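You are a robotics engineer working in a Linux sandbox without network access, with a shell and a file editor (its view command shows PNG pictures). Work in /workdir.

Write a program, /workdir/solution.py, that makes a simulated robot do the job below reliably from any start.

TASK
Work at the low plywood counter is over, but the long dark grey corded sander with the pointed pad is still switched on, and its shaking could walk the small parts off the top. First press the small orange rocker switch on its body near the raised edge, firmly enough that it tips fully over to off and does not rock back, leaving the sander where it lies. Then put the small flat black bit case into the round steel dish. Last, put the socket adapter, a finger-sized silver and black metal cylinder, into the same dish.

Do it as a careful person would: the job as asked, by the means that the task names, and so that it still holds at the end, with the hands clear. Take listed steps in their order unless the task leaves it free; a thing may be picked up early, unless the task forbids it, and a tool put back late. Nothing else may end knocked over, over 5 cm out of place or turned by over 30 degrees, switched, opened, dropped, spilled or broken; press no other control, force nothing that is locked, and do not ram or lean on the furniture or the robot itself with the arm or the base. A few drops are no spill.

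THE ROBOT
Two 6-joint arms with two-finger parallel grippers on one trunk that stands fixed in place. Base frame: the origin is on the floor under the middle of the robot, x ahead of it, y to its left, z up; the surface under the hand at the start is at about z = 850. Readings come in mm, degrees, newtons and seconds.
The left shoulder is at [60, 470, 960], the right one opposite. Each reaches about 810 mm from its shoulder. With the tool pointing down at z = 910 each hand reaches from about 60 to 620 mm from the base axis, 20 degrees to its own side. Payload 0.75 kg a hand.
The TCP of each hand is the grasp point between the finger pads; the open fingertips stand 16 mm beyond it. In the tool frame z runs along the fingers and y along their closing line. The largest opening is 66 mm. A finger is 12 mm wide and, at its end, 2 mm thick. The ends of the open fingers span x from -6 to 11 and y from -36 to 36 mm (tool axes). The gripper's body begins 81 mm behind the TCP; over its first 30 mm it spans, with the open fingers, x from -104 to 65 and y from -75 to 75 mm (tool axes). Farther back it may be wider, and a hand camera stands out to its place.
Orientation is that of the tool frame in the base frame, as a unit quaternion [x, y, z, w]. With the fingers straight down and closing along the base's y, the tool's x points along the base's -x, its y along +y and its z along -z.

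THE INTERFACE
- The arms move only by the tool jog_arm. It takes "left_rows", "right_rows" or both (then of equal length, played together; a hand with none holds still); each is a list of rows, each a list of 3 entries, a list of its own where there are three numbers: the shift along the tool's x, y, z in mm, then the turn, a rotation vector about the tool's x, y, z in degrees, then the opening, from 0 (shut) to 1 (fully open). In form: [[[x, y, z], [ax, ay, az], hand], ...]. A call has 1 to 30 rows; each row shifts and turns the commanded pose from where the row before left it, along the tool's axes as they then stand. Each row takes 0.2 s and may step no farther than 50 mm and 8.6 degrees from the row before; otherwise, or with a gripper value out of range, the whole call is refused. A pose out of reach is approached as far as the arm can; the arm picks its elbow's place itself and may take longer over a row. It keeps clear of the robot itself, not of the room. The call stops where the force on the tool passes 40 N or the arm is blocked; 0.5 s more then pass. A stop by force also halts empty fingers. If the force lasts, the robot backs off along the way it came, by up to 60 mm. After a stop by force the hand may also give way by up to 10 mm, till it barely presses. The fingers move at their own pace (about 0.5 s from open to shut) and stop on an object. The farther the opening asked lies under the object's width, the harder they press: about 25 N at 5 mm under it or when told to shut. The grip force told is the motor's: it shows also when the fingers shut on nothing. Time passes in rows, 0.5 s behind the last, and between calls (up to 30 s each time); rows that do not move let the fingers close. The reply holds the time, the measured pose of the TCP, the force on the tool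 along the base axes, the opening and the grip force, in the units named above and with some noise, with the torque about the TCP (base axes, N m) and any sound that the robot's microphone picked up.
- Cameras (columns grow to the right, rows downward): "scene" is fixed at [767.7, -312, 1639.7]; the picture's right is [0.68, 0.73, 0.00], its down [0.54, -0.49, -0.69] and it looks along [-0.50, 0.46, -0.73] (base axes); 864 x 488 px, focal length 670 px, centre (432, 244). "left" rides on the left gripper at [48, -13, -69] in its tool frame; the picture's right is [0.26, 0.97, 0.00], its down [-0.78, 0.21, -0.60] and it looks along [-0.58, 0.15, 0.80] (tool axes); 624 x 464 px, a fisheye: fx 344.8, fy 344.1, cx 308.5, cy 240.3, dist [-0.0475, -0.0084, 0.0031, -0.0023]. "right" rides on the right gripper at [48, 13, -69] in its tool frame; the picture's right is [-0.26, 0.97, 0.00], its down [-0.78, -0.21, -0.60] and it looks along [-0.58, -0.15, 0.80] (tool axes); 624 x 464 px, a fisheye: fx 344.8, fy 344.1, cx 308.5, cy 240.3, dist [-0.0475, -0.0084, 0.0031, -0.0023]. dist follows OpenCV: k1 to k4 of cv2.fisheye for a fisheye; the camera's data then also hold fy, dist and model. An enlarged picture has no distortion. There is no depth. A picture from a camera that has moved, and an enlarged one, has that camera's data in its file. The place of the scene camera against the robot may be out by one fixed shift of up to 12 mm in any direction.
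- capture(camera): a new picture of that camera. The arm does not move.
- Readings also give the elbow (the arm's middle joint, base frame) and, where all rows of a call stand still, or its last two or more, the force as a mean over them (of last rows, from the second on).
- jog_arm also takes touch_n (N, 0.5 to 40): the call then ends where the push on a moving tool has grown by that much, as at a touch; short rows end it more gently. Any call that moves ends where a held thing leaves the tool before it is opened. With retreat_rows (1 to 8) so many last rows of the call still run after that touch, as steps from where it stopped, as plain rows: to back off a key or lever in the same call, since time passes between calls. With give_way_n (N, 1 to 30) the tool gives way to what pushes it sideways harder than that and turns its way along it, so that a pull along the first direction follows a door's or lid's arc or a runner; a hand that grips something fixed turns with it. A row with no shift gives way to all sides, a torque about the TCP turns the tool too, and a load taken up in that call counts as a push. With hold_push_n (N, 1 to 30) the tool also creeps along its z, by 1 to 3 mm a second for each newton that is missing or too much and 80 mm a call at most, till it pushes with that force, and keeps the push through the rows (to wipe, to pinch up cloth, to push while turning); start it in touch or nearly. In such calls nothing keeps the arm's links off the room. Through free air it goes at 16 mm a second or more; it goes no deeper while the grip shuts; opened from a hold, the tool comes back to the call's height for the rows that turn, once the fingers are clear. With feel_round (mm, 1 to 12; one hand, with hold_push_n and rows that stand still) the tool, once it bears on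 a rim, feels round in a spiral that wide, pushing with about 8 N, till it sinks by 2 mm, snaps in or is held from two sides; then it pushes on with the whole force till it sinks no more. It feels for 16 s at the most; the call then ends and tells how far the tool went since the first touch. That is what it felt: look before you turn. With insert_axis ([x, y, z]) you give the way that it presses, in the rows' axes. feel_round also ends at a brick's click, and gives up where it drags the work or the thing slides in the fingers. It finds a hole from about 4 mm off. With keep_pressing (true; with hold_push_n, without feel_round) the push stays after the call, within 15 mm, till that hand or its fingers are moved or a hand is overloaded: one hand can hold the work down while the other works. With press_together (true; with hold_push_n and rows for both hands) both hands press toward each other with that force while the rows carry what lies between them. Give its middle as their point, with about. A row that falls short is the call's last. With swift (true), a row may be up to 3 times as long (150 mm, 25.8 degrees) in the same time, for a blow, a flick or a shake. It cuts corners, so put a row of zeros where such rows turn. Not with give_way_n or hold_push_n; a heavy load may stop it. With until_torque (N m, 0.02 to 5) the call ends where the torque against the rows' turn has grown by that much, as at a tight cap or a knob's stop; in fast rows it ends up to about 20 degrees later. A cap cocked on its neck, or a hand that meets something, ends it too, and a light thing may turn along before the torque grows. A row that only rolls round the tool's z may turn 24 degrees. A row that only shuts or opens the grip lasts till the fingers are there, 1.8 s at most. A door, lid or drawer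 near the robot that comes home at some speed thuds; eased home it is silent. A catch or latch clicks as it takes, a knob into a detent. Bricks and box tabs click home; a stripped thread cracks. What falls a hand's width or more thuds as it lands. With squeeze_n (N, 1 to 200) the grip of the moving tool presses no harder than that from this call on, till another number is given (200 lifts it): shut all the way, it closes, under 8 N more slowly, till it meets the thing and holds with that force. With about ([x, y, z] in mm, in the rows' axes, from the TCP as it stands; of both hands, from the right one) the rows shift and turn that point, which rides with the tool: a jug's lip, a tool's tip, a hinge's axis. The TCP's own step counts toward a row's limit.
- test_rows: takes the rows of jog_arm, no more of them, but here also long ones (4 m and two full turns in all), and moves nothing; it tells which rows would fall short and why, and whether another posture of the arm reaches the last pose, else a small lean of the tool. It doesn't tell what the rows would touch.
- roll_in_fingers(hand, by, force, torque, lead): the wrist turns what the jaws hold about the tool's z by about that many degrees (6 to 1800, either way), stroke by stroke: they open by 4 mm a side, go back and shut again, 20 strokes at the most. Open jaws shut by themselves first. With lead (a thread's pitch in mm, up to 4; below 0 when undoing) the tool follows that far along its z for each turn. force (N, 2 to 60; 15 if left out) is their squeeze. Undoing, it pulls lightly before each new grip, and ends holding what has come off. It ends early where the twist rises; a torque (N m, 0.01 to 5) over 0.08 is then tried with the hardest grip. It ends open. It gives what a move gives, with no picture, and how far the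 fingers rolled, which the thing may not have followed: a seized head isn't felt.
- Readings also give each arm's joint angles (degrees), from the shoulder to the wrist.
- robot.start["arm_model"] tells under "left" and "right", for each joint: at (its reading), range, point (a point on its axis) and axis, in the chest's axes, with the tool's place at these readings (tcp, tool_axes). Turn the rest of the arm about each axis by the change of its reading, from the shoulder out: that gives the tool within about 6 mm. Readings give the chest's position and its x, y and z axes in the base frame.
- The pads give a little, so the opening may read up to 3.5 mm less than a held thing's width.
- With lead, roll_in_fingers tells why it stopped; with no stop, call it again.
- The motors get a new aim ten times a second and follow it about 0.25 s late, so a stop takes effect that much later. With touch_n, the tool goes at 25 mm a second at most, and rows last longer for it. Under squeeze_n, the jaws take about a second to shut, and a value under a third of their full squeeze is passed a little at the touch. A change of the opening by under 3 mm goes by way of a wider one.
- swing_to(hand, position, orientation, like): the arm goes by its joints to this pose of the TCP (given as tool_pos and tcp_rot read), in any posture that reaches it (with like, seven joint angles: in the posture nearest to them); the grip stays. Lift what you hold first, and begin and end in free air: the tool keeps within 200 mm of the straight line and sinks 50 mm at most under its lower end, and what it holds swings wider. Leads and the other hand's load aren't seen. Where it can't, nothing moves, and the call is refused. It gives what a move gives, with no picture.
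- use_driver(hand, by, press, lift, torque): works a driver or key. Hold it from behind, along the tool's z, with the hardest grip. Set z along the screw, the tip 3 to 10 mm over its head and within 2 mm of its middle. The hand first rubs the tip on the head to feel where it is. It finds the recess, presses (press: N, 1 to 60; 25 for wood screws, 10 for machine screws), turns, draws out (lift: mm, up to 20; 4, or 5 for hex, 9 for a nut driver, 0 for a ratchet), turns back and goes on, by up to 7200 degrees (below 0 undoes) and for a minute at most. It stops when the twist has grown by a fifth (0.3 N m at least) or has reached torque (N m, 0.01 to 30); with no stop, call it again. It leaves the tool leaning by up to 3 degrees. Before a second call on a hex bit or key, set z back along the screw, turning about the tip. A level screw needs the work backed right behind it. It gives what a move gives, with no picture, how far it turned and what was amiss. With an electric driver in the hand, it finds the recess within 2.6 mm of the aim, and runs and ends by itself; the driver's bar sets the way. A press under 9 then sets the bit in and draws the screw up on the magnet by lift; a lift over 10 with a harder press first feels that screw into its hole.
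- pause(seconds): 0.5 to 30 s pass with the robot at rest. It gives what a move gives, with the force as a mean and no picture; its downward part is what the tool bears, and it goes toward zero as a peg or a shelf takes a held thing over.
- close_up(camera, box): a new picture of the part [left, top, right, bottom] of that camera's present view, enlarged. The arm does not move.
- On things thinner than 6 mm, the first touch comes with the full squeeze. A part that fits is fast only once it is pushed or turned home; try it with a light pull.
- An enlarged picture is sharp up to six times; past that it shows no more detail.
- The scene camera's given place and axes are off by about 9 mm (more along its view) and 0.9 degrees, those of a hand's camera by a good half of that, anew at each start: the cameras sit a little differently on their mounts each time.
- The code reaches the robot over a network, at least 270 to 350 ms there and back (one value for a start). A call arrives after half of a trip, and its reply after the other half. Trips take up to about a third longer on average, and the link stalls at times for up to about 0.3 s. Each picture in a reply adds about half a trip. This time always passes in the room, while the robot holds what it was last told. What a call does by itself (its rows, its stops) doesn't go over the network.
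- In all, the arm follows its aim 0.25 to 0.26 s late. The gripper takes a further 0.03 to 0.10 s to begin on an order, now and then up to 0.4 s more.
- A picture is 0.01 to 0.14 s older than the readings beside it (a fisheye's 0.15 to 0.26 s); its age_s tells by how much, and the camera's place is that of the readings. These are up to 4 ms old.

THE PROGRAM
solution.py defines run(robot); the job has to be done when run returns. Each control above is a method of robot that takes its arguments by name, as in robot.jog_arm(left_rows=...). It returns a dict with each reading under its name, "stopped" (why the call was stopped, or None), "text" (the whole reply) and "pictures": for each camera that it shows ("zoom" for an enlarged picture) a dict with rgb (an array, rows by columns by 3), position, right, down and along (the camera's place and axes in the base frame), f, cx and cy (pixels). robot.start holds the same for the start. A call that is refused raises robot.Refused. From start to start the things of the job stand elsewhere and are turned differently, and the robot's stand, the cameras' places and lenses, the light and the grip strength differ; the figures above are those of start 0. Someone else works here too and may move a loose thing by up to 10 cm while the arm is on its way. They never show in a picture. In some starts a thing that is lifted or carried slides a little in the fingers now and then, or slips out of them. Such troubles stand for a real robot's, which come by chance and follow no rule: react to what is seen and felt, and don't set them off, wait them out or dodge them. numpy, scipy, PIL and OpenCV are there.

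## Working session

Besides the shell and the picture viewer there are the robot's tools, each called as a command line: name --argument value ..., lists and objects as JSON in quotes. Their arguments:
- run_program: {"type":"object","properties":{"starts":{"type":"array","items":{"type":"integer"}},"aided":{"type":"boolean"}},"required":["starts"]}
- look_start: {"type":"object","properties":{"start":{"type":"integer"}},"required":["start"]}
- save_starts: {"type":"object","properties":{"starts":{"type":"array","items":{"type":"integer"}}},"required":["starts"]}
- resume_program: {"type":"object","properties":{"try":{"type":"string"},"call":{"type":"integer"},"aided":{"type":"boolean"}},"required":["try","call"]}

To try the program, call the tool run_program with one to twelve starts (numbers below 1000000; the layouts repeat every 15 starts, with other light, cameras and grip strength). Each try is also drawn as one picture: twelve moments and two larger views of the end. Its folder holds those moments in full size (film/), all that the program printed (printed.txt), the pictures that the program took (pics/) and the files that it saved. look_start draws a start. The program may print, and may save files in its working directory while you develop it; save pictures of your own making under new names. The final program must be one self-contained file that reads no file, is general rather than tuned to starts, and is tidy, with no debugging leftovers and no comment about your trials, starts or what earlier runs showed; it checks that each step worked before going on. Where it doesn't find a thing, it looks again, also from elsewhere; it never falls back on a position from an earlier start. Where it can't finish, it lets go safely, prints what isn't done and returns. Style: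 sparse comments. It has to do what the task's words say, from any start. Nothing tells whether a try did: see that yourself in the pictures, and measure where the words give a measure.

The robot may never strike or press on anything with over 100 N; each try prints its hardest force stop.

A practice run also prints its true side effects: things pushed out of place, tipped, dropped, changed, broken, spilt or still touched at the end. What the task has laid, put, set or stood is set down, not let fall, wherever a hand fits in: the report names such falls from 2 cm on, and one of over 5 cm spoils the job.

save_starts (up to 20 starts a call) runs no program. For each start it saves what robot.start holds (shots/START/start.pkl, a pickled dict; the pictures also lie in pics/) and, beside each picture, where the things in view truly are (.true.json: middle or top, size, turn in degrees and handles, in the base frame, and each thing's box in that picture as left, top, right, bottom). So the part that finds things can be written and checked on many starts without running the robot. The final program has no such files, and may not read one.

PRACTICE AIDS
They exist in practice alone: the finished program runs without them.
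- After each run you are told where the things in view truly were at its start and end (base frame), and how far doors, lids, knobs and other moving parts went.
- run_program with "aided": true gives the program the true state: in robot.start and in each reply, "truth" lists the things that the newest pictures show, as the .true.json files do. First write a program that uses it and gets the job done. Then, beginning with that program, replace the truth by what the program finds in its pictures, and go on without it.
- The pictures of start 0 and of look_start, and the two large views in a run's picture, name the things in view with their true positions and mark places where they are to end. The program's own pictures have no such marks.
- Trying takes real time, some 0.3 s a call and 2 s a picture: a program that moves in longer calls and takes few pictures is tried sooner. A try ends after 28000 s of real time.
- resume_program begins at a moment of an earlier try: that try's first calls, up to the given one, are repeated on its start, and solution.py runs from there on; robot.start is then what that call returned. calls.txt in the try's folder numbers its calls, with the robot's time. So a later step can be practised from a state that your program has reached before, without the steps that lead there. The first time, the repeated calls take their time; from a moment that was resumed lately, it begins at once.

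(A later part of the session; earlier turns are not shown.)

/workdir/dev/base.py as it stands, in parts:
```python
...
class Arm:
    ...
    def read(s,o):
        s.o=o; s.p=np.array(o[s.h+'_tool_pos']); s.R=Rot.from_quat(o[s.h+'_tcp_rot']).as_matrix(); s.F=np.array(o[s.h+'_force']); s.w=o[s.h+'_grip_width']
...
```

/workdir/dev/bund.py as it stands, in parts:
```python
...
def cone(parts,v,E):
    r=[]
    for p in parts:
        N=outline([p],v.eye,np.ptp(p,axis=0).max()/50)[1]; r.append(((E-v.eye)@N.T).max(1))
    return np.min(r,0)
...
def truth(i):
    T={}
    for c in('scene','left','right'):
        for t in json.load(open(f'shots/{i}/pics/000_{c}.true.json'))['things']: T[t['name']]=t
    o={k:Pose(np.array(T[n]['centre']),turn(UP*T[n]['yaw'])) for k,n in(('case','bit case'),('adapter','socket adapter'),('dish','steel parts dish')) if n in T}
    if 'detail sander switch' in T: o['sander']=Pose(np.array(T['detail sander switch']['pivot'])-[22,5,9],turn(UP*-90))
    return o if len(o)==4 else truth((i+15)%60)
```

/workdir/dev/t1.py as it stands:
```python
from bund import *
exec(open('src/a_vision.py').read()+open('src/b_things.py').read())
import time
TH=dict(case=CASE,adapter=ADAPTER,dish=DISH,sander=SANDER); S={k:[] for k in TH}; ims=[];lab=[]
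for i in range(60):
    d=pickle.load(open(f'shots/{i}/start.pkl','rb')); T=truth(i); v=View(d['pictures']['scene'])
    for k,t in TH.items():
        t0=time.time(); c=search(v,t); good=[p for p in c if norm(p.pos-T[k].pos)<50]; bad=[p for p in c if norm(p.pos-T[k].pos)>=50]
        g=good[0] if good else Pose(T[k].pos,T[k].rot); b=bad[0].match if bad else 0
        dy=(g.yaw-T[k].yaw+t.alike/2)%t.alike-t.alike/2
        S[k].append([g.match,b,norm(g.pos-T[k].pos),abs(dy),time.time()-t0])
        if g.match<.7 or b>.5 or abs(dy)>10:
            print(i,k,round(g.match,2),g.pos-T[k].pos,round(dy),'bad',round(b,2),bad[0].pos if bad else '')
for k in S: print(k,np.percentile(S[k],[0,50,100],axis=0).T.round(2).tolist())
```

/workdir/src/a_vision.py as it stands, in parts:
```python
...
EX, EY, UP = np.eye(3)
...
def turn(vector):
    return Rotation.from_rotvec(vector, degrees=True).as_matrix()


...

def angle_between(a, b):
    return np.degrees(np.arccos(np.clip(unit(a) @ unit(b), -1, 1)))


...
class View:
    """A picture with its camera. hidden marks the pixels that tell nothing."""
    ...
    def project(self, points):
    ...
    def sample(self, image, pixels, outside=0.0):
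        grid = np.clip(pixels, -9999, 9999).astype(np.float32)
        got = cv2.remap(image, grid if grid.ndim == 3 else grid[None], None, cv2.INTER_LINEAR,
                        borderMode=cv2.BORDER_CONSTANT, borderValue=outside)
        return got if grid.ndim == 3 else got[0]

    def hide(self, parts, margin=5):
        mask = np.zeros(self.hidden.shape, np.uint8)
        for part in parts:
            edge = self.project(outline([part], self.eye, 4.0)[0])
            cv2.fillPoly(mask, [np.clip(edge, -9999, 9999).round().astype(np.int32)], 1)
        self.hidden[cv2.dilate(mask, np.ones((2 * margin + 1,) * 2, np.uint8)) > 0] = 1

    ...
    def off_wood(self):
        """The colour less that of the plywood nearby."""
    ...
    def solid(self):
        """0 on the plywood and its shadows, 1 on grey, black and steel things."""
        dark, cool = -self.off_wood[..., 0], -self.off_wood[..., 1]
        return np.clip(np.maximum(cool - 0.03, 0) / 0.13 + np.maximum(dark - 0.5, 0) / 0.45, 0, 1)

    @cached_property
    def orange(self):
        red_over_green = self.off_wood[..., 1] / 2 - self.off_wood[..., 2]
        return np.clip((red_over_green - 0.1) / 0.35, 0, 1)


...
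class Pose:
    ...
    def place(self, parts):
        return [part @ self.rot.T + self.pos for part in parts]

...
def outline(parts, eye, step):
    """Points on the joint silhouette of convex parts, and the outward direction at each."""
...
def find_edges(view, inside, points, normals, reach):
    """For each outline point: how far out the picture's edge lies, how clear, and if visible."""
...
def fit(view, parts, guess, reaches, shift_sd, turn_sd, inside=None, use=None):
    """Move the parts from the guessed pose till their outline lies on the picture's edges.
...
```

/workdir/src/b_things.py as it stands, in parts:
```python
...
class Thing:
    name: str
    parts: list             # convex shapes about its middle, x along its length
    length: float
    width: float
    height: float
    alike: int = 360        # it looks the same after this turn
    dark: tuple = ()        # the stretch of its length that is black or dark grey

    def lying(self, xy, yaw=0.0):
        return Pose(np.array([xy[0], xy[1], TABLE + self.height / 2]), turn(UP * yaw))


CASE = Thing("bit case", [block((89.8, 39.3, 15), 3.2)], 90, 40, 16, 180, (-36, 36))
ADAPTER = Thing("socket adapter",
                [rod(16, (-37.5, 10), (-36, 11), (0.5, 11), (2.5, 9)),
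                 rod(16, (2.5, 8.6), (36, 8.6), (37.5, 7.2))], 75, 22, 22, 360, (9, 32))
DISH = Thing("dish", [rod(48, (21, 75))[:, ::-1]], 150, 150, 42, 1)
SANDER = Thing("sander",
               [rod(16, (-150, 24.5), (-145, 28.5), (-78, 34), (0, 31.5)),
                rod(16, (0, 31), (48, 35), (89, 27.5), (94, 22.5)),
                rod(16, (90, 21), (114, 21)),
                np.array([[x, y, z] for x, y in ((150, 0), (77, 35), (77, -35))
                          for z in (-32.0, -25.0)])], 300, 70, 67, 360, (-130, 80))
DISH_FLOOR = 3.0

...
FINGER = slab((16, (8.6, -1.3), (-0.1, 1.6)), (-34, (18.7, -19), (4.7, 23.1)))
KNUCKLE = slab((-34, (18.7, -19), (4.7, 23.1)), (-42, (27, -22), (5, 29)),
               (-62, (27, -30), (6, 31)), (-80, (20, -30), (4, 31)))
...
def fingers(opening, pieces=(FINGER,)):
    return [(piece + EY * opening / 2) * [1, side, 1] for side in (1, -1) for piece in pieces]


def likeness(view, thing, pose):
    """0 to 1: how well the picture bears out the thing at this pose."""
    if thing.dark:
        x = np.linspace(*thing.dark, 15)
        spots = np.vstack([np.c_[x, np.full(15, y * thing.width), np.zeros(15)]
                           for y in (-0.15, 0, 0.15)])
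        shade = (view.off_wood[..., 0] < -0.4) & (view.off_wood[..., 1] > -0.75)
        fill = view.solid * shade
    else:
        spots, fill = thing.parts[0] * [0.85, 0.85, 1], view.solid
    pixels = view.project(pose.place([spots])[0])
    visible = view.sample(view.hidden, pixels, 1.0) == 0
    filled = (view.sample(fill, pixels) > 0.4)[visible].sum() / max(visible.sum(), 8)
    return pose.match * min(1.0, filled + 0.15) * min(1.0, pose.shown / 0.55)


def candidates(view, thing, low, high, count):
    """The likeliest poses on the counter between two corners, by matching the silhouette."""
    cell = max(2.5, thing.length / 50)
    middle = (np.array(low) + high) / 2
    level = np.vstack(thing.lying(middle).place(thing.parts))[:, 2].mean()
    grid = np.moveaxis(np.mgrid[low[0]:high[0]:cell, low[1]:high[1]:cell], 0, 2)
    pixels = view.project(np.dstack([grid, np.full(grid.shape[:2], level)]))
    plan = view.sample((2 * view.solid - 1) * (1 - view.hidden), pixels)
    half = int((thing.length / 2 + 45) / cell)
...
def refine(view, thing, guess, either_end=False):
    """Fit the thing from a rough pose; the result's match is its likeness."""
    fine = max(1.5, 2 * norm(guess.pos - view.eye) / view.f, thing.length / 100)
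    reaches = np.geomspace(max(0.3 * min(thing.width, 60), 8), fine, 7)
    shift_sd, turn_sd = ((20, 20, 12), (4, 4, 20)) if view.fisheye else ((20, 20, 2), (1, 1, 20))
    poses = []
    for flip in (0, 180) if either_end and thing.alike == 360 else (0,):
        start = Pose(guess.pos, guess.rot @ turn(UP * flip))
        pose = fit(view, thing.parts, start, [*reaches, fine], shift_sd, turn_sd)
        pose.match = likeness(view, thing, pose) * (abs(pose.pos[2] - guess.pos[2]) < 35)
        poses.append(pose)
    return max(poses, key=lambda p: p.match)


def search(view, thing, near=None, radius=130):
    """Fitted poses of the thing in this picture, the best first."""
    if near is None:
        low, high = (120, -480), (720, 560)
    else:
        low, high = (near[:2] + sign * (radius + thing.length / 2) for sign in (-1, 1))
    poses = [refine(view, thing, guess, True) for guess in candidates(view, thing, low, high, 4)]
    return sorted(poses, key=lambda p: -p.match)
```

```bash
cd /workdir; cat > dev/t2.py <<'E'
from bund import *
exec(open('src/a_vision.py').read()+open('src/b_things.py').read())
R={}
for i in range(60):
  d=pickle.load(open(f'shots/{i}/start.pkl','rb')); T=truth(i)
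  for cam in('scene','right'):
    v=View(d['pictures'][cam])
    if cam!='scene': v.hide(Pose(np.array(d[cam+'_tool_pos']),Rotation.from_quat(d[cam+'_tcp_rot']).as_matrix()).place(fingers(66,(FINGER,KNUCKLE))),15)
    for k,t,span in (('case',CASE,(-36,36)),('adapter',ADAPTER,(-33,-4)),('adapter',ADAPTER,(9,32))):
        for p in search(v,t):
            ok=norm(p.pos-T[k].pos)<60
            if ok and abs((p.yaw-T[k].yaw+180)%360-180)>90 and k=='adapter': p.rot=p.rot@turn(UP*180)
            if p.match<.35: continue
            x=np.linspace(*span,15); sp=np.vstack([np.c_[x,np.full(15,y*t.width),np.full(15,2)] for y in(-.3,-.15,0,.15,.3)])
            o=v.sample(v.off_wood,v.project(p.place([sp])[0]))
            R.setdefault((k,span,cam,bool(ok)),[]).append([*np.median(o,0),np.percentile(o[:,2],75),np.percentile(o[:,2]-o[:,1]/4,75),o[:,1].std()])
for k in sorted(R): print(k,len(R[k]));print(np.percentile(R[k],[0,5,50,95,100],axis=0).T.round(3).tolist())
E
time python3 dev/t2.py
```

```text
('adapter', (-33, -4), 'right', False) 111
[[-1.345, -1.145, -0.675, 0.293, 0.482], [-0.367, -0.35, -0.307, 0.412, 1.038], [-0.093, -0.061, -0.042, 0.135, 0.365], [-0.09, -0.057, -0.028, 0.168, 0.389], [-0.032, 0.001, 0.032, 0.099, 0.123], [0.003, 0.007, 0.026, 0.16, 0.377]]
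('adapter', (-33, -4), 'right', True) 52
[[-0.974, -0.843, -0.16, 0.51, 0.581], [-0.573, -0.553, -0.409, -0.238, 0.066], [-0.028, -0.025, 0.012, 0.032, 0.044], [-0.021, -0.014, 0.022, 0.048, 0.056], [-0.009, 0.07, 0.145, 0.165, 0.173], [0.019, 0.024, 0.075, 0.133, 0.199]]
('adapter', (-33, -4), 'scene', False) 104
[[-1.464, -1.146, -0.779, 0.038, 0.183], [-1.032, -0.408, -0.339, -0.143, 0.641], [-0.35, -0.058, -0.048, 0.035, 0.041], [-0.172, -0.052, -0.042, 0.037, 0.047], [-0.051, 0.018, 0.044, 0.123, 0.131], [0.004, 0.008, 0.058, 0.143, 0.329]]
('adapter', (-33, -4), 'scene', True) 56
[[-1.03, -0.905, -0.542, 0.179, 0.3], [-0.639, -0.557, -0.481, -0.358, -0.078], [-0.008, 0.005, 0.025, 0.038, 0.039], [0.006, 0.015, 0.032, 0.052, 0.067], [0.094, 0.124, 0.156, 0.179, 0.204], [0.017, 0.03, 0.085, 0.112, 0.186]]
('adapter', (9, 32), 'right', False) 111
[[-1.285, -1.125, -0.728, -0.457, -0.273], [-0.4, -0.355, -0.272, 0.545, 1.172], [-0.174, -0.134, -0.049, 0.185, 0.431], [-0.096, -0.062, -0.042, 0.198, 0.449], [-0.035, -0.002, 0.03, 0.086, 0.144], [0.008, 0.017, 0.081, 0.355, 0.405]]
('adapter', (9, 32), 'right', True) 52
[[-1.306, -1.279, -1.137, -0.282, -0.202], [-0.441, -0.405, -0.358, -0.276, 0.14], [-0.079, -0.065, -0.048, -0.025, 0.013], [-0.062, -0.057, -0.035, -0.014, 0.022], [-0.015, 0.029, 0.048, 0.083, 0.09], [0.043, 0.072, 0.127, 0.159, 0.165]]
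('adapter', (9, 32), 'scene', False) 104
[[-1.551, -1.141, -0.867, -0.554, -0.464], [-0.659, -0.41, -0.344, -0.161, 0.83], [-0.436, -0.071, -0.05, -0.029, 0.029], [-0.426, -0.059, -0.044, -0.012, 0.032], [-0.63, 0.015, 0.041, 0.063, 0.089], [0.009, 0.023, 0.066, 0.123, 0.289]]
('adapter', (9, 32), 'scene', True) 56
[[-1.598, -1.281, -0.91, -0.37, -0.097], [-0.535, -0.406, -0.355, -0.256, -0.248], [-0.065, -0.061, -0.05, -0.024, 0.008], [-0.06, -0.057, -0.041, -0.012, 0.03], [0.025, 0.03, 0.045, 0.078, 0.169], [0.032, 0.036, 0.08, 0.145, 0.159]]
('case', (-36, 36), 'right', False) 53
[[-1.461, -1.304, -0.959, -0.529, -0.484], [-0.353, -0.349, -0.318, -0.165, 0.681], [-0.067, -0.061, -0.05, -0.027, 0.181], [-0.063, -0.057, -0.042, -0.023, 0.323], [0.008, 0.014, 0.032, 0.04, 0.068], [0.008, 0.009, 0.052, 0.192, 0.533]]
('case', (-36, 36), 'right', True) 49
[[-0.978, -0.93, -0.683, -0.401, 0.0], [-0.369, -0.361, -0.322, -0.269, -0.017], [-0.096, -0.067, -0.054, -0.045, -0.003], [-0.092, -0.062, -0.049, -0.043, 0.0], [-0.033, 0.011, 0.033, 0.041, 0.048], [0.004, 0.004, 0.009, 0.017, 0.144]]
('case', (-36, 36), 'scene', False) 31
[[-1.117, -0.977, -0.688, -0.563, -0.557], [-0.445, -0.44, -0.349, -0.215, 0.294], [-0.135, -0.125, -0.052, -0.003, 0.008], [-0.063, -0.058, -0.042, 0.026, 0.029], [-0.068, 0.029, 0.046, 0.127, 0.137], [0.009, 0.016, 0.136, 0.461, 0.486]]
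('case', (-36, 36), 'scene', True) 59
[[-1.197, -1.164, -0.912, -0.501, -0.467], [-0.424, -0.377, -0.334, -0.289, -0.269], [-0.065, -0.063, -0.053, -0.047, -0.037], [-0.061, -0.058, -0.049, -0.043, -0.031], [0.009, 0.016, 0.035, 0.049, 0.059], [0.004, 0.005, 0.01, 0.024, 0.044]]
real	1m23.014s
user	1m22.166s
sys	0m0.863s
```

```bash
cd /workdir; python3 - <<'E'
import re
s=open('src/a_vision.py').read()
s=s.replace('''        """0 on the plywood and its shadows, 1 on grey, black and steel things."""
        dark, cool = -self.off_wood[..., 0], -self.off_wood[..., 1]
        return np.clip(np.maximum(cool - 0.03, 0) / 0.13 + np.maximum(dark - 0.5, 0) / 0.45, 0, 1)

    @cached_property
    def orange(self):
        red_over_green = self.off_wood[..., 1] / 2 - self.off_wood[..., 2]
        return np.clip((red_over_green - 0.1) / 0.35, 0, 1)
''','''        """0 on the plywood and its shadows, 1 on other things."""
        light, warmth, _ = cv2.split(self.off_wood)
        return np.minimum(ramp(-warmth, 0.03, 0.16) + ramp(warmth, 0.3, 0.5)
                          + ramp(-light, 0.5, 0.95), 1)

    @cached_property
    def orange(self):
        return ramp(self.off_wood[..., 1] / 2 - self.off_wood[..., 2], 0.1, 0.45)

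    @cached_property
    def chrome(self):
        return ramp(self.off_wood[..., 2] - self.off_wood[..., 1] / 4, 0.07, 0.11)

    @cached_property
    def charcoal(self):
        light, warmth, _ = cv2.split(self.off_wood)
        return (1 - self.chrome) * ((light < -0.2) & (warmth < -0.1) & (warmth > -0.62))
''')
s=s.replace('''def angle_between(''','''def ramp(x, low, high):
    return np.clip((x - low) / (high - low), 0, 1)


def angle_between(''')
open('src/a_vision.py','w').write(s)
s=open('src/b_things.py').read()
s=s.replace('''    alike: int = 360        # it looks the same after this turn
    dark: tuple = ()        # the stretch of its length that is black or dark grey
''','''    alike: int              # it looks the same after this turn
    colours: list           # (colour, from x, to x, least share)
''')
s=s.replace("90, 40, 16, 180, (-36, 36))",'90, 40, 16, 180,\n             [("charcoal", -38, 38, 0.95)])')
s=s.replace("75, 22, 22, 360, (9, 32))",'75, 22, 22, 360,\n                [("charcoal", 8, 33, 0.45), ("chrome", -33, -4, 0.25)])')
s=s.replace("150, 150, 42, 1)",'150, 150, 42, 1,\n             [("solid", -50, 50, 0.8)])')
s=s.replace("300, 70, 67, 360, (-130, 80))",'300, 70, 67, 360,\n               [("charcoal", -130, 80, 0.65)])')
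a=s.index('    if thing.dark:'); b=s.index('def candidates')
s=s[:a]+'''    score = pose.match * min(1.0, pose.shown / 0.5)
    for colour, start, end, share in thing.colours:
        spots = np.mgrid[start:end:15j, -0.3:0.3:5j, 2:3].reshape(3, -1).T * [1, thing.width, 1]
        pixels = view.project(pose.place([spots])[0])
        visible = view.sample(view.hidden, pixels, 1.0) == 0
        coloured = view.sample(getattr(view, colour), pixels) > 0.5
        score *= min(1.0, coloured[visible].sum() / max(visible.sum(), 10) / share) ** 2
    return score


'''+s[b:]
a=s.index('    shift_sd, turn_sd = ((20'); b=s.index('def search')
s=s[:a]+'''    tilt = 4 if view.fisheye else 1
    poses = []
    for flip in (0, 180) if either_end and thing.alike == 360 else (0,):
        start = Pose(guess.pos, guess.rot @ turn(UP * flip))
        pose = fit(view, thing.parts, start, [*reaches, fine], 20, (tilt, tilt, 20))
        pose.match = likeness(view, thing, pose) * (abs(pose.pos[2] - guess.pos[2]) < 45)
        poses.append(pose)
    return max(poses, key=lambda p: p.match)


'''+s[b:]
open('src/b_things.py','w').write(s)
E
sed -i 's/if g.match<.7 or b>.5 or abs(dy)>10/if g.match<.5 or b>.4 or abs(dy)>10/' dev/t1.py; python3 dev/t1.py &
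cat > dev/t3.py <<'E'
from bund import *
exec(open('src/a_vision.py').read()+open('src/b_things.py').read())
out=[]
for i in range(60):
  d=pickle.load(open(f'shots/{i}/start.pkl','rb')); T=truth(i)
  for cam in('right','left'):
    tool=Pose(np.array(d[cam+'_tool_pos']),Rotation.from_quat(d[cam+'_tcp_rot']).as_matrix())
    if abs(tool.pos[1])>400: continue
    v=View(d['pictures'][cam])
    p=max((fit(v,fingers(66),Pose(tool.pos+tool.rot[:,0]*o,tool.rot),(8,6,4,2,1,1),8,.5,use=lambda x:x[:,2]>-25) for o in (0,6,-6)),key=lambda p:p.match)
    v=View(d['pictures'][cam],tool.pos-p.pos); v.hide(tool.place(fingers(66,(FINGER,KNUCKLE))))
    A=[];B=[]
    for k,t in dict(case=CASE,adapter=ADAPTER,dish=DISH,sander=SANDER).items():
        c=search(v,t,T[k].pos,40)
        if c and c[0].match>.6:
            X,N=outline(c[0].place(t.parts),v.eye,3); o,w,vis=find_edges(v,v.solid,X,N,2); A.append((T[k].place(t.parts),(X+N*o[:,None])[vis&(w>.5)]))
    if len(A)<3: continue
    def res(x): return np.concatenate([cone([(q-tool.pos)@turn(x[3:]).T+tool.pos+x[:3] for q in P],v,E) for P,E in A])
    s=least_squares(res,np.zeros(6)); s=least_squares(res,s.x,loss='soft_l1',f_scale=.5)
    out.append(s.x); print(i,cam,s.x.round(1),np.median(abs(s.fun)).round(2))
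print(np.mean(out,0),np.std(out,0))
E
python3 dev/t3.py > dev/t3.txt; wait; cat dev/t3.txt
```

```text
0 adapter 0.0 [0. 0. 0.] 0 bad 0.0 [509.28 108.23 861.64]
4 case 1.0 [-21.42 -14.49 -15.18] 0 bad 0.46 [ 496.5  -432.97  847.96]
4 adapter 0.79 [-19.44  -6.24  -4.93] 1 bad 0.42 [ 494.61 -323.08  865.26]
5 adapter 0.48 [-12.41  11.6    0.32] -1 bad 0.0 [504.35  71.97 862.64]
5 dish 0.48 [-10.75  16.13   2.08] 0 bad 0.32 [ 542.16 -432.74  874.42]
7 adapter 0.43 [-18.54   0.93  -0.66] 2 bad 0.13 [ 557.12 -321.85  865.98]
8 sander 0.71 [ 11.15 -19.77 -10.07] 0 bad 0.41 [516.4  297.24 883.56]
16 dish 0.44 [ 23.85 -32.37  -1.68] 0 bad 0.13 [501.29 252.94 879.49]
18 adapter 0.76 [-23.16  21.23  -7.91] -1 bad 0.6 [ 463.55 -306.05  860.93]
33 case 1.0 [-24.29 -10.28   0.38] 1 bad 0.48 [147.58 526.32 862.78]
37 adapter 0.33 [ 5.62 34.67  1.23] 0 bad 0.37 [ 568.93 -269.72  865.23]
50 adapter 0.48 [19.83  3.18  1.46] 0 bad 0.0 [465.38 -71.59 858.67]
50 dish 0.48 [14.21  4.98  1.03] 0 bad 0.12 [ 191.35 -426.84  875.39]
50 sander 0.32 [ 9.7  39.18 -0.23] -176 bad 0.27 [ 220.72 -354.9   898.65]
57 dish 0.47 [-12.56  -3.82  -5.91] 0 bad 0.23 [498.78 172.95 874.8 ]
58 dish 0.44 [ 10.53 -14.69  -3.05] 0 bad 0.23 [191.96 450.17 866.07]
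case [[0.98, 1.0, 1.0], [0.05, 0.22, 0.48], [3.34, 15.59, 38.64], [0.03, 0.44, 2.46], [0.13, 0.16, 0.2]]
adapter [[0.0, 0.78, 0.98], [0.0, 0.01, 0.6], [0.0, 18.2, 39.01], [0.0, 1.04, 5.75], [0.21, 0.26, 0.29]]
dish [[0.44, 0.77, 0.93], [0.1, 0.2, 0.37], [4.15, 17.94, 40.24], [0.02, 0.23, 0.49], [0.05, 0.06, 0.07]]
sander [[0.32, 0.74, 0.89], [0.14, 0.31, 0.41], [2.74, 15.84, 40.37], [0.0, 0.46, 175.7], [0.16, 0.2, 0.22]]
0 right [1.9 4.9 1.6 1.8 1.4 0.9] 0.33
0 left [-3.  -0.5 -5.5  1.1 -2.   0.7] 0.56
1 right [ 4.  -5.   6.8  1.5  5.7  2.7] 0.32
1 left [ -7.7  -0.2 -10.1   0.3  -3.8   1.7] 0.67
2 right [ 1.9 -1.4  4.9  0.   3.2 -0.1] 0.3
2 left [-5.3  0.1 -1.9  0.9 -2.1  2.4] 0.5
3 right [-4.6  9.7  0.1  1.8  0.   1.6] 0.4
4 right [-0.6  6.9  1.3  0.8 -0.4  1.8] 0.3
5 right [ 4.4 -3.2 -1.5 -2.6 -0.5  0.3] 0.58
6 left [-4.6  7.2 -2.6  0.3  3.3  4.5] 0.61
7 right [ 4.4 -7.7  3.2  0.2  3.6 -0.2] 0.31
8 right [-2.4  7.3  0.9  2.  -1.6 -1.5] 0.36
9 right [ 4.6  3.6 -0.9 -1.1 -1.5 -0.7] 0.34
10 right [ 0.2  5.2 -0.  -1.5 -2.1  1. ] 0.34
11 right [-7.8 -2.3  0.6  4.7  4.9 -3.4] 0.49
12 right [ 5.6 -2.1  2.  -1.6  1.   2.9] 0.44
13 right [ 3.1 -1.6  2.2 -0.6  1.4  1. ] 0.44
14 right [ 2.  -2.5  0.8  0.2  2.1 -4.1] 0.42
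15 right [3.2 5.3 1.5 2.  1.1 0.7] 0.41
16 right [ 4.8 -4.2  5.6  1.6  5.5  2.4] 0.27
16 left [-4.4  0.6 -1.3  0.4 -0.4  2.3] 0.51
17 right [ 1.5 -0.7  4.5  0.5  3.2  0.4] 0.39
17 left [-3.9 -0.3 -0.1  1.  -1.3  2.1] 0.7
18 right [-1.8  9.5  0.1  1.7  0.   1.9] 0.48
19 right [-0.9  7.1  1.   0.5  0.2  1.8] 0.32
20 right [ 4.9 -4.2 -1.3 -1.7 -0.5  0.9] 0.47
21 left [-5.1  3.3 -0.8 -1.1  3.2  4.1] 0.5
22 right [ 5.5 -7.   3.5 -0.7  4.   0.2] 0.24
23 right [-2.   7.7  0.3  1.9 -1.7 -1.9] 0.46
24 right [ 4.3  2.9 -1.1 -1.5 -2.  -0.6] 0.3
25 right [ 0.4  5.6  0.1 -1.6 -2.3  1.3] 0.38
26 right [-4.9  0.2  1.2  3.6  5.7 -4.3] 0.5
26 left [-1.3  5.2 -5.5  1.7  0.1 -5.5] 0.5
27 right [ 5.8 -1.   1.6 -1.7  1.6  1.4] 0.4
27 left [ 2.1 -0.1 -3.8  3.9 -4.6 -2.4] 0.47
28 right [ 3.2 -0.6  1.9 -0.7  1.3  0.3] 0.47
29 right [ 4.7 -3.1  1.2  0.1  2.4 -4.2] 0.3
30 right [2.3 5.9 1.6 1.2 1.5 0.5] 0.43
30 left [ 0.9 -0.3 -4.5  1.  -0.7  0.4] 0.57
31 right [ 4.6 -4.8  6.5  1.   5.5  2.2] 0.28
31 left [-4.1  0.1 -5.2  0.2 -1.4  1.9] 0.73
32 left [-2.3 -0.4 -2.5  0.9 -1.7  2.2] 0.68
33 right [-3.9  7.   8.7  2.1  0.4  1.2] 0.49
33 left [-11.   -5.8  -5.4  -2.5   0.2   2.7] 0.6
35 right [ 4.7 -2.9 -0.9 -2.3 -0.4  0.2] 0.44
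36 left [-4.1  6.3 -1.6 -0.3  3.3  4.8] 0.59
37 right [ 6.3 -6.1  4.4 -1.2  5.3  0.4] 0.31
37 left [-3.5 -2.  -1.5 -0.5  0.3  0. ] 0.55
38 right [-1.9  9.   0.9  0.9 -0.7 -1.9] 0.39
39 right [ 4.3  4.9 -1.6 -1.8 -0.2 -1.2] 0.35
39 left [ 1.9  7.3 -2.   3.9 -1.8  4.5] 0.59
41 right [-3.8 -1.   9.7  3.7  6.6 -4.1] 0.41
42 right [ 5.6 -1.1  1.5 -1.8  1.3  1.6] 0.45
43 right [ 3.3 -0.8  2.1 -0.4  1.5  0.7] 0.52
44 right [ 4.4 -2.2  2.   0.1  2.7 -3.7] 0.42
45 right [2.2 5.  2.  2.2 0.7 0.8] 0.4
46 right [ 2.6 -5.2  5.3  1.8  5.   2.3] 0.42
46 left [-3.4  0.3 -0.7  0.4 -0.7  2.1] 0.44
47 left [-5.7 -0.5 -4.8  0.8 -1.8  2.2] 0.74
48 right [-4.7  9.2 -0.8  1.6 -0.7  1.1] 0.49
49 right [-1.2  7.4  1.9  1.1  0.2  2.2] 0.39
50 right [ 1.2 -4.2  0.4 -2.3 -1.   0.5] 0.48
52 right [ 6.3 -6.   4.5 -0.4  4.6  0.2] 0.34
53 right [-2.1  7.7  1.   1.9 -1.5 -1.9] 0.51
55 right [ 0.9  7.5  0.  -2.5 -2.5  0. ] 0.43
56 right [-3.   0.4  1.9  2.6  6.3 -3.5] 0.54
57 right [ 6.  -2.3  0.6 -1.   1.4  1.8] 0.51
57 left [ 0.7 -1.2 -4.7  4.2 -4.6 -1.2] 0.59
58 left [-0.3  2.2 -1.8  1.7 -1.1 -0.5] 0.44
59 right [ 4.  -0.5  1.9 -0.1  2.4 -4.1] 0.44
[0.27 1.11 0.42 0.49 0.81 0.39] [4.08 4.64 3.4  1.72 2.67 2.27]
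```

```bash
cd /workdir; ls; ls src dev runs; cat src/a_vision.py
```

```text
dev
pics
runs
shots
solution.py
src
start0
dev:
base.py
bund.py
cam.py
e1.py
err.py
feat.py
fing.py
fing2.py
m0.png
m1.png
m1.py
m2.png
m2.py
m3.py
mont.py
t1.py
t2.py
t3.py
t3.txt
tab.py
v.png
v2.png

runs:
002_start0
003_start0

src:
a_vision.py
b_things.py
"""Switch the sander off, then lay the bit case and the socket adapter in the steel dish.

The scene camera gives rough places. The last centimetres are steered by the hand cameras,
by fitting each thing's outline relative to the fingertips. Units: mm, degrees, newtons.
"""
from dataclasses import dataclass
from functools import cached_property
from itertools import product

import cv2
import numpy as np
from numpy.linalg import norm
from scipy.ndimage import gaussian_filter1d
from scipy.spatial.transform import Rotation

TABLE = 850.0
EX, EY, UP = np.eye(3)


# ---------------------------------------------------------------- geometry

def turn(vector):
    return Rotation.from_rotvec(vector, degrees=True).as_matrix()


def turn_of(matrix):
    return Rotation.from_matrix(matrix).as_rotvec(degrees=True)


def heading(v):
    return np.degrees(np.arctan2(v[1], v[0]))


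def unit(v):
    return v / norm(v, axis=-1, keepdims=True)


def ramp(x, low, high):
    return np.clip((x - low) / (high - low), 0, 1)


def angle_between(a, b):
    return np.degrees(np.arccos(np.clip(unit(a) @ unit(b), -1, 1)))


def block(size, chamfer):
    half = np.array(size) / 2
    return np.array([sign * (half - chamfer * (1 - axis))
                     for sign in np.array(list(product((-1, 1), repeat=3))) for axis in np.eye(3)])


def rod(sides, *rings, phase=0.0):
    """Corners of a faceted body along x; rings are (x, radius)."""
    a = 2 * np.pi * (np.arange(sides) + phase) / sides
    return np.vstack([np.c_[np.full(sides, x), r * np.cos(a), r * np.sin(a)] for x, r in rings])


# ---------------------------------------------------------------- pictures

class View:
    """A picture with its camera. hidden marks the pixels that tell nothing."""

    def __init__(self, picture, shift=0.0):
        self.picture = picture
        self.rgb = np.asarray(picture["rgb"])
        u, _, vt = np.linalg.svd(np.array([picture[k] for k in ("right", "down", "along")]).T)
        self.axes = u @ vt
        self.eye = np.array(picture["position"], float) + shift
        self.f = picture["f"]
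        self.fisheye = picture.get("model") == "fisheye"
        self.hidden = np.zeros(self.rgb.shape[:2], np.float32)
        if self.fisheye:
            v, u = np.indices(self.hidden.shape)
            self.hidden[np.hypot(u - picture["cx"], v - picture["cy"]) > 0.96 * self.f] = 1

    def project(self, points):
        c = (np.asarray(points, float) - self.eye) @ self.axes
        if self.fisheye:
            r = np.hypot(c[..., 0], c[..., 1]) + 1e-9
            a = np.minimum(np.arctan2(r, c[..., 2]), 1.45)
            scale = a * np.polyval([*self.picture["dist"][::-1], 1], a * a) / r
        else:
            scale = 1 / np.maximum(c[..., 2], 1.0)
        focal = [self.f, self.picture.get("fy", self.f)]
        return c[..., :2] * scale[..., None] * focal + [self.picture["cx"] - 0.5,
                                                         self.picture["cy"] - 0.5]

    def sample(self, image, pixels, outside=0.0):
        grid = np.clip(pixels, -9999, 9999).astype(np.float32)
        got = cv2.remap(image, grid if grid.ndim == 3 else grid[None], None, cv2.INTER_LINEAR,
                        borderMode=cv2.BORDER_CONSTANT, borderValue=outside)
        return got if grid.ndim == 3 else got[0]

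    def hide(self, parts, margin=5):
        mask = np.zeros(self.hidden.shape, np.uint8)
        for part in parts:
            edge = self.project(outline([part], self.eye, 4.0)[0])
            cv2.fillPoly(mask, [np.clip(edge, -9999, 9999).round().astype(np.int32)], 1)
        self.hidden[cv2.dilate(mask, np.ones((2 * margin + 1,) * 2, np.uint8)) > 0] = 1

    @cached_property
    def colour(self):
        """Log brightness, warmth and green tint."""
        log = np.log(cv2.GaussianBlur(self.rgb.astype(np.float32), (0, 0), 0.7) + 12)
        red, green, blue = cv2.split(log)
        return np.dstack([log.mean(2), red - blue, green - (red + blue) / 2])

    @cached_property
    def off_wood(self):
        """The colour less that of the plywood nearby."""
        grid = np.mgrid[220:680:4, -340:460:5, TABLE:TABLE + 1].reshape(3, -1).T
        pixels = self.project(grid)
        pixels = pixels[self.sample(self.hidden, pixels, 1.0) == 0]
        seen = self.sample(self.colour, pixels) if len(pixels) > 50 else self.colour.reshape(-1, 3)
        seen = seen[seen[:, 0] >= np.percentile(seen[:, 0], 85) - 0.4]
        seen = seen[seen[:, 1] >= np.percentile(seen[:, 1], 75) - 0.1]
        off = self.colour - np.median(seen, 0)
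        wood = (off[..., 0] > -0.55) & (abs(off[..., 1]) < 0.11) & (abs(off[..., 2]) < 0.05)
        wood = wood * (1 - self.hidden)
        near = cv2.blur(cv2.blur(np.dstack([off * wood[..., None], wood]), (51, 51)), (51, 51))
        return off - near[..., :3] / (near[..., 3:] + 0.1)

    @cached_property
    def solid(self):
        """0 on the plywood and its shadows, 1 on other things."""
        light, warmth, _ = cv2.split(self.off_wood)
        return np.minimum(ramp(-warmth, 0.03, 0.16) + ramp(warmth, 0.3, 0.5)
                          + ramp(-light, 0.5, 0.95), 1)

    @cached_property
    def orange(self):
        return ramp(self.off_wood[..., 1] / 2 - self.off_wood[..., 2], 0.1, 0.45)

    @cached_property
    def chrome(self):
        return ramp(self.off_wood[..., 2] - self.off_wood[..., 1] / 4, 0.07, 0.11)

    @cached_property
    def charcoal(self):
        light, warmth, _ = cv2.split(self.off_wood)
        return (1 - self.chrome) * ((light < -0.2) & (warmth < -0.1) & (warmth > -0.62))


# ---------------------------------------------------------------- outline fitting

@dataclass
class Pose:
    pos: np.ndarray
    rot: np.ndarray
    match: float = 0.0      # share of the visible outline that lies on an edge in the picture
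    shown: float = 0.0      # share of the outline that is visible

    def place(self, parts):
        return [part @ self.rot.T + self.pos for part in parts]

    @property
    def yaw(self):
        return heading(self.rot[:, 0])


def outline(parts, eye, step):
    """Points on the joint silhouette of convex parts, and the outward direction at each."""
    ahead = unit(unit(np.vstack(parts) - eye).mean(0))
    side = unit(np.cross(ahead, np.eye(3)[np.argmin(abs(ahead))]))
    frame = np.array([side, np.cross(ahead, side), ahead]).T
    points, normals, cones = [], [], []
    for part in parts:
        c = (part - eye) @ frame
        flat = 1000 * c[:, :2] / np.maximum(c[:, 2:], 1.0)
        a = part[cv2.convexHull(flat.astype(np.float32), returnPoints=False)[:, 0]]
        b = np.roll(a, -1, 0)
        out = unit(np.cross(b - eye, a - eye) + 1e-12)
        run = np.r_[0, np.cumsum(norm(b - a, axis=1))]
        at = np.arange(step / 2, run[-1], step)
        i = np.searchsorted(run, at) - 1
        points.append(a[i] + (b - a)[i] * ((at - run[i]) / np.diff(run)[i])[:, None])
        normals.append(out[i])
        cones.append(out)
    owner = np.concatenate([np.full(len(p), k) for k, p in enumerate(points)])
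    points, normals = np.vstack(points), np.vstack(normals)
    keep = np.ones(len(points), bool)
    for k, cone in enumerate(cones):
        keep &= (owner == k) | (((points - eye) @ cone.T).max(1) > 0.3)
    return points[keep], normals[keep]


def find_edges(view, inside, points, normals, reach):
    """For each outline point: how far out the picture's edge lies, how clear, and if visible."""
    pixel = np.median(norm(points - view.eye, axis=1)) / view.f
    step = max(0.7 * pixel, reach / 25)
    n = int(np.ceil(reach / step)) + 8
    s = np.arange(-n, n + 1) * step
    pixels = view.project(points[:, None] + normals[:, None] * s[:, None])
    hidden = view.sample(view.hidden, pixels, 1.0)
    drop = -gaussian_filter1d(view.sample(inside, pixels), 3.0, axis=1, order=1) * 7.5
    colour = view.sample(view.colour, pixels)
    colour[..., 0] = np.exp(colour[..., 0] - np.percentile(colour[..., 0], 90))
    sharp = norm(gaussian_filter1d(colour, 1.2, axis=1, order=1) * [2, 1.5, 1.5], axis=2)
    clear = np.clip(drop, 0, 1) * (gaussian_filter1d(hidden, 2.0, axis=1) < 0.1)
    strength = np.minimum(clear, 0.4) * sharp
    score = strength * np.exp(-0.5 * (s / (reach + step)) ** 2)
    score[:, :7] = score[:, -7:] = 0
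    rows, best = np.arange(len(points)), np.clip(score.argmax(1), 1, 2 * n - 1)
    a, b, c = (strength[rows, best + k] for k in (-1, 0, 1))
    between = np.clip((c - a) / (2 * np.maximum(2 * b - a - c, 1e-6)), -1, 1)
    weight = np.clip((clear[rows, best] - 0.1) / 0.3, 0, 1)
    return s[best] + between * step, weight, hidden[:, n - 3:n + 4].max(1) == 0


def fit(view, parts, guess, reaches, shift_sd, turn_sd, inside=None, use=None):
    """Move the parts from the guessed pose till their outline lies on the picture's edges.

    shift_sd and turn_sd say how far the guess may be out; use picks outline points to go by.
    """
    inside = view.solid if inside is None else inside
    prior = 1 / np.r_[np.broadcast_to(shift_sd, 3), np.radians(np.broadcast_to(turn_sd, 3))]
    pose = Pose(np.array(guess.pos, float), guess.rot)
    step = np.ptp(np.vstack(parts), axis=0).max() / 60
    for reach in reaches:
        points, normals = outline(pose.place(parts), view.eye, step)
        if use:
            keep = use((points - pose.pos) @ pose.rot)
            points, normals = points[keep], normals[keep]
        if len(points) < 10:
            return Pose(guess.pos, guess.rot)
        offset, weight, visible = find_edges(view, inside, points, normals, reach)
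        slope = np.c_[normals, np.cross(points - pose.pos, normals)]
        back = np.r_[guess.pos - pose.pos, np.radians(turn_of(guess.rot @ pose.rot.T))]
        change = np.zeros(6)
        for spread in (1.0, 0.5, 0.3, 0.2, 0.2):
            w = np.sqrt(weight) / (1 + ((offset - slope @ change) / (spread * reach)) ** 2) / reach
            change = np.linalg.lstsq(np.r_[slope * w[:, None], np.diag(prior)],
                                     np.r_[offset * w, back * prior], rcond=None)[0]
        on_edge = (abs(offset - slope @ change) < reach / 2) & (weight > 0.3) & visible
        pose = Pose(pose.pos + change[:3], turn(np.degrees(change[3:])) @ pose.rot,
                    on_edge.sum() / max(visible.sum(), 10), visible.mean())
    return pose
```

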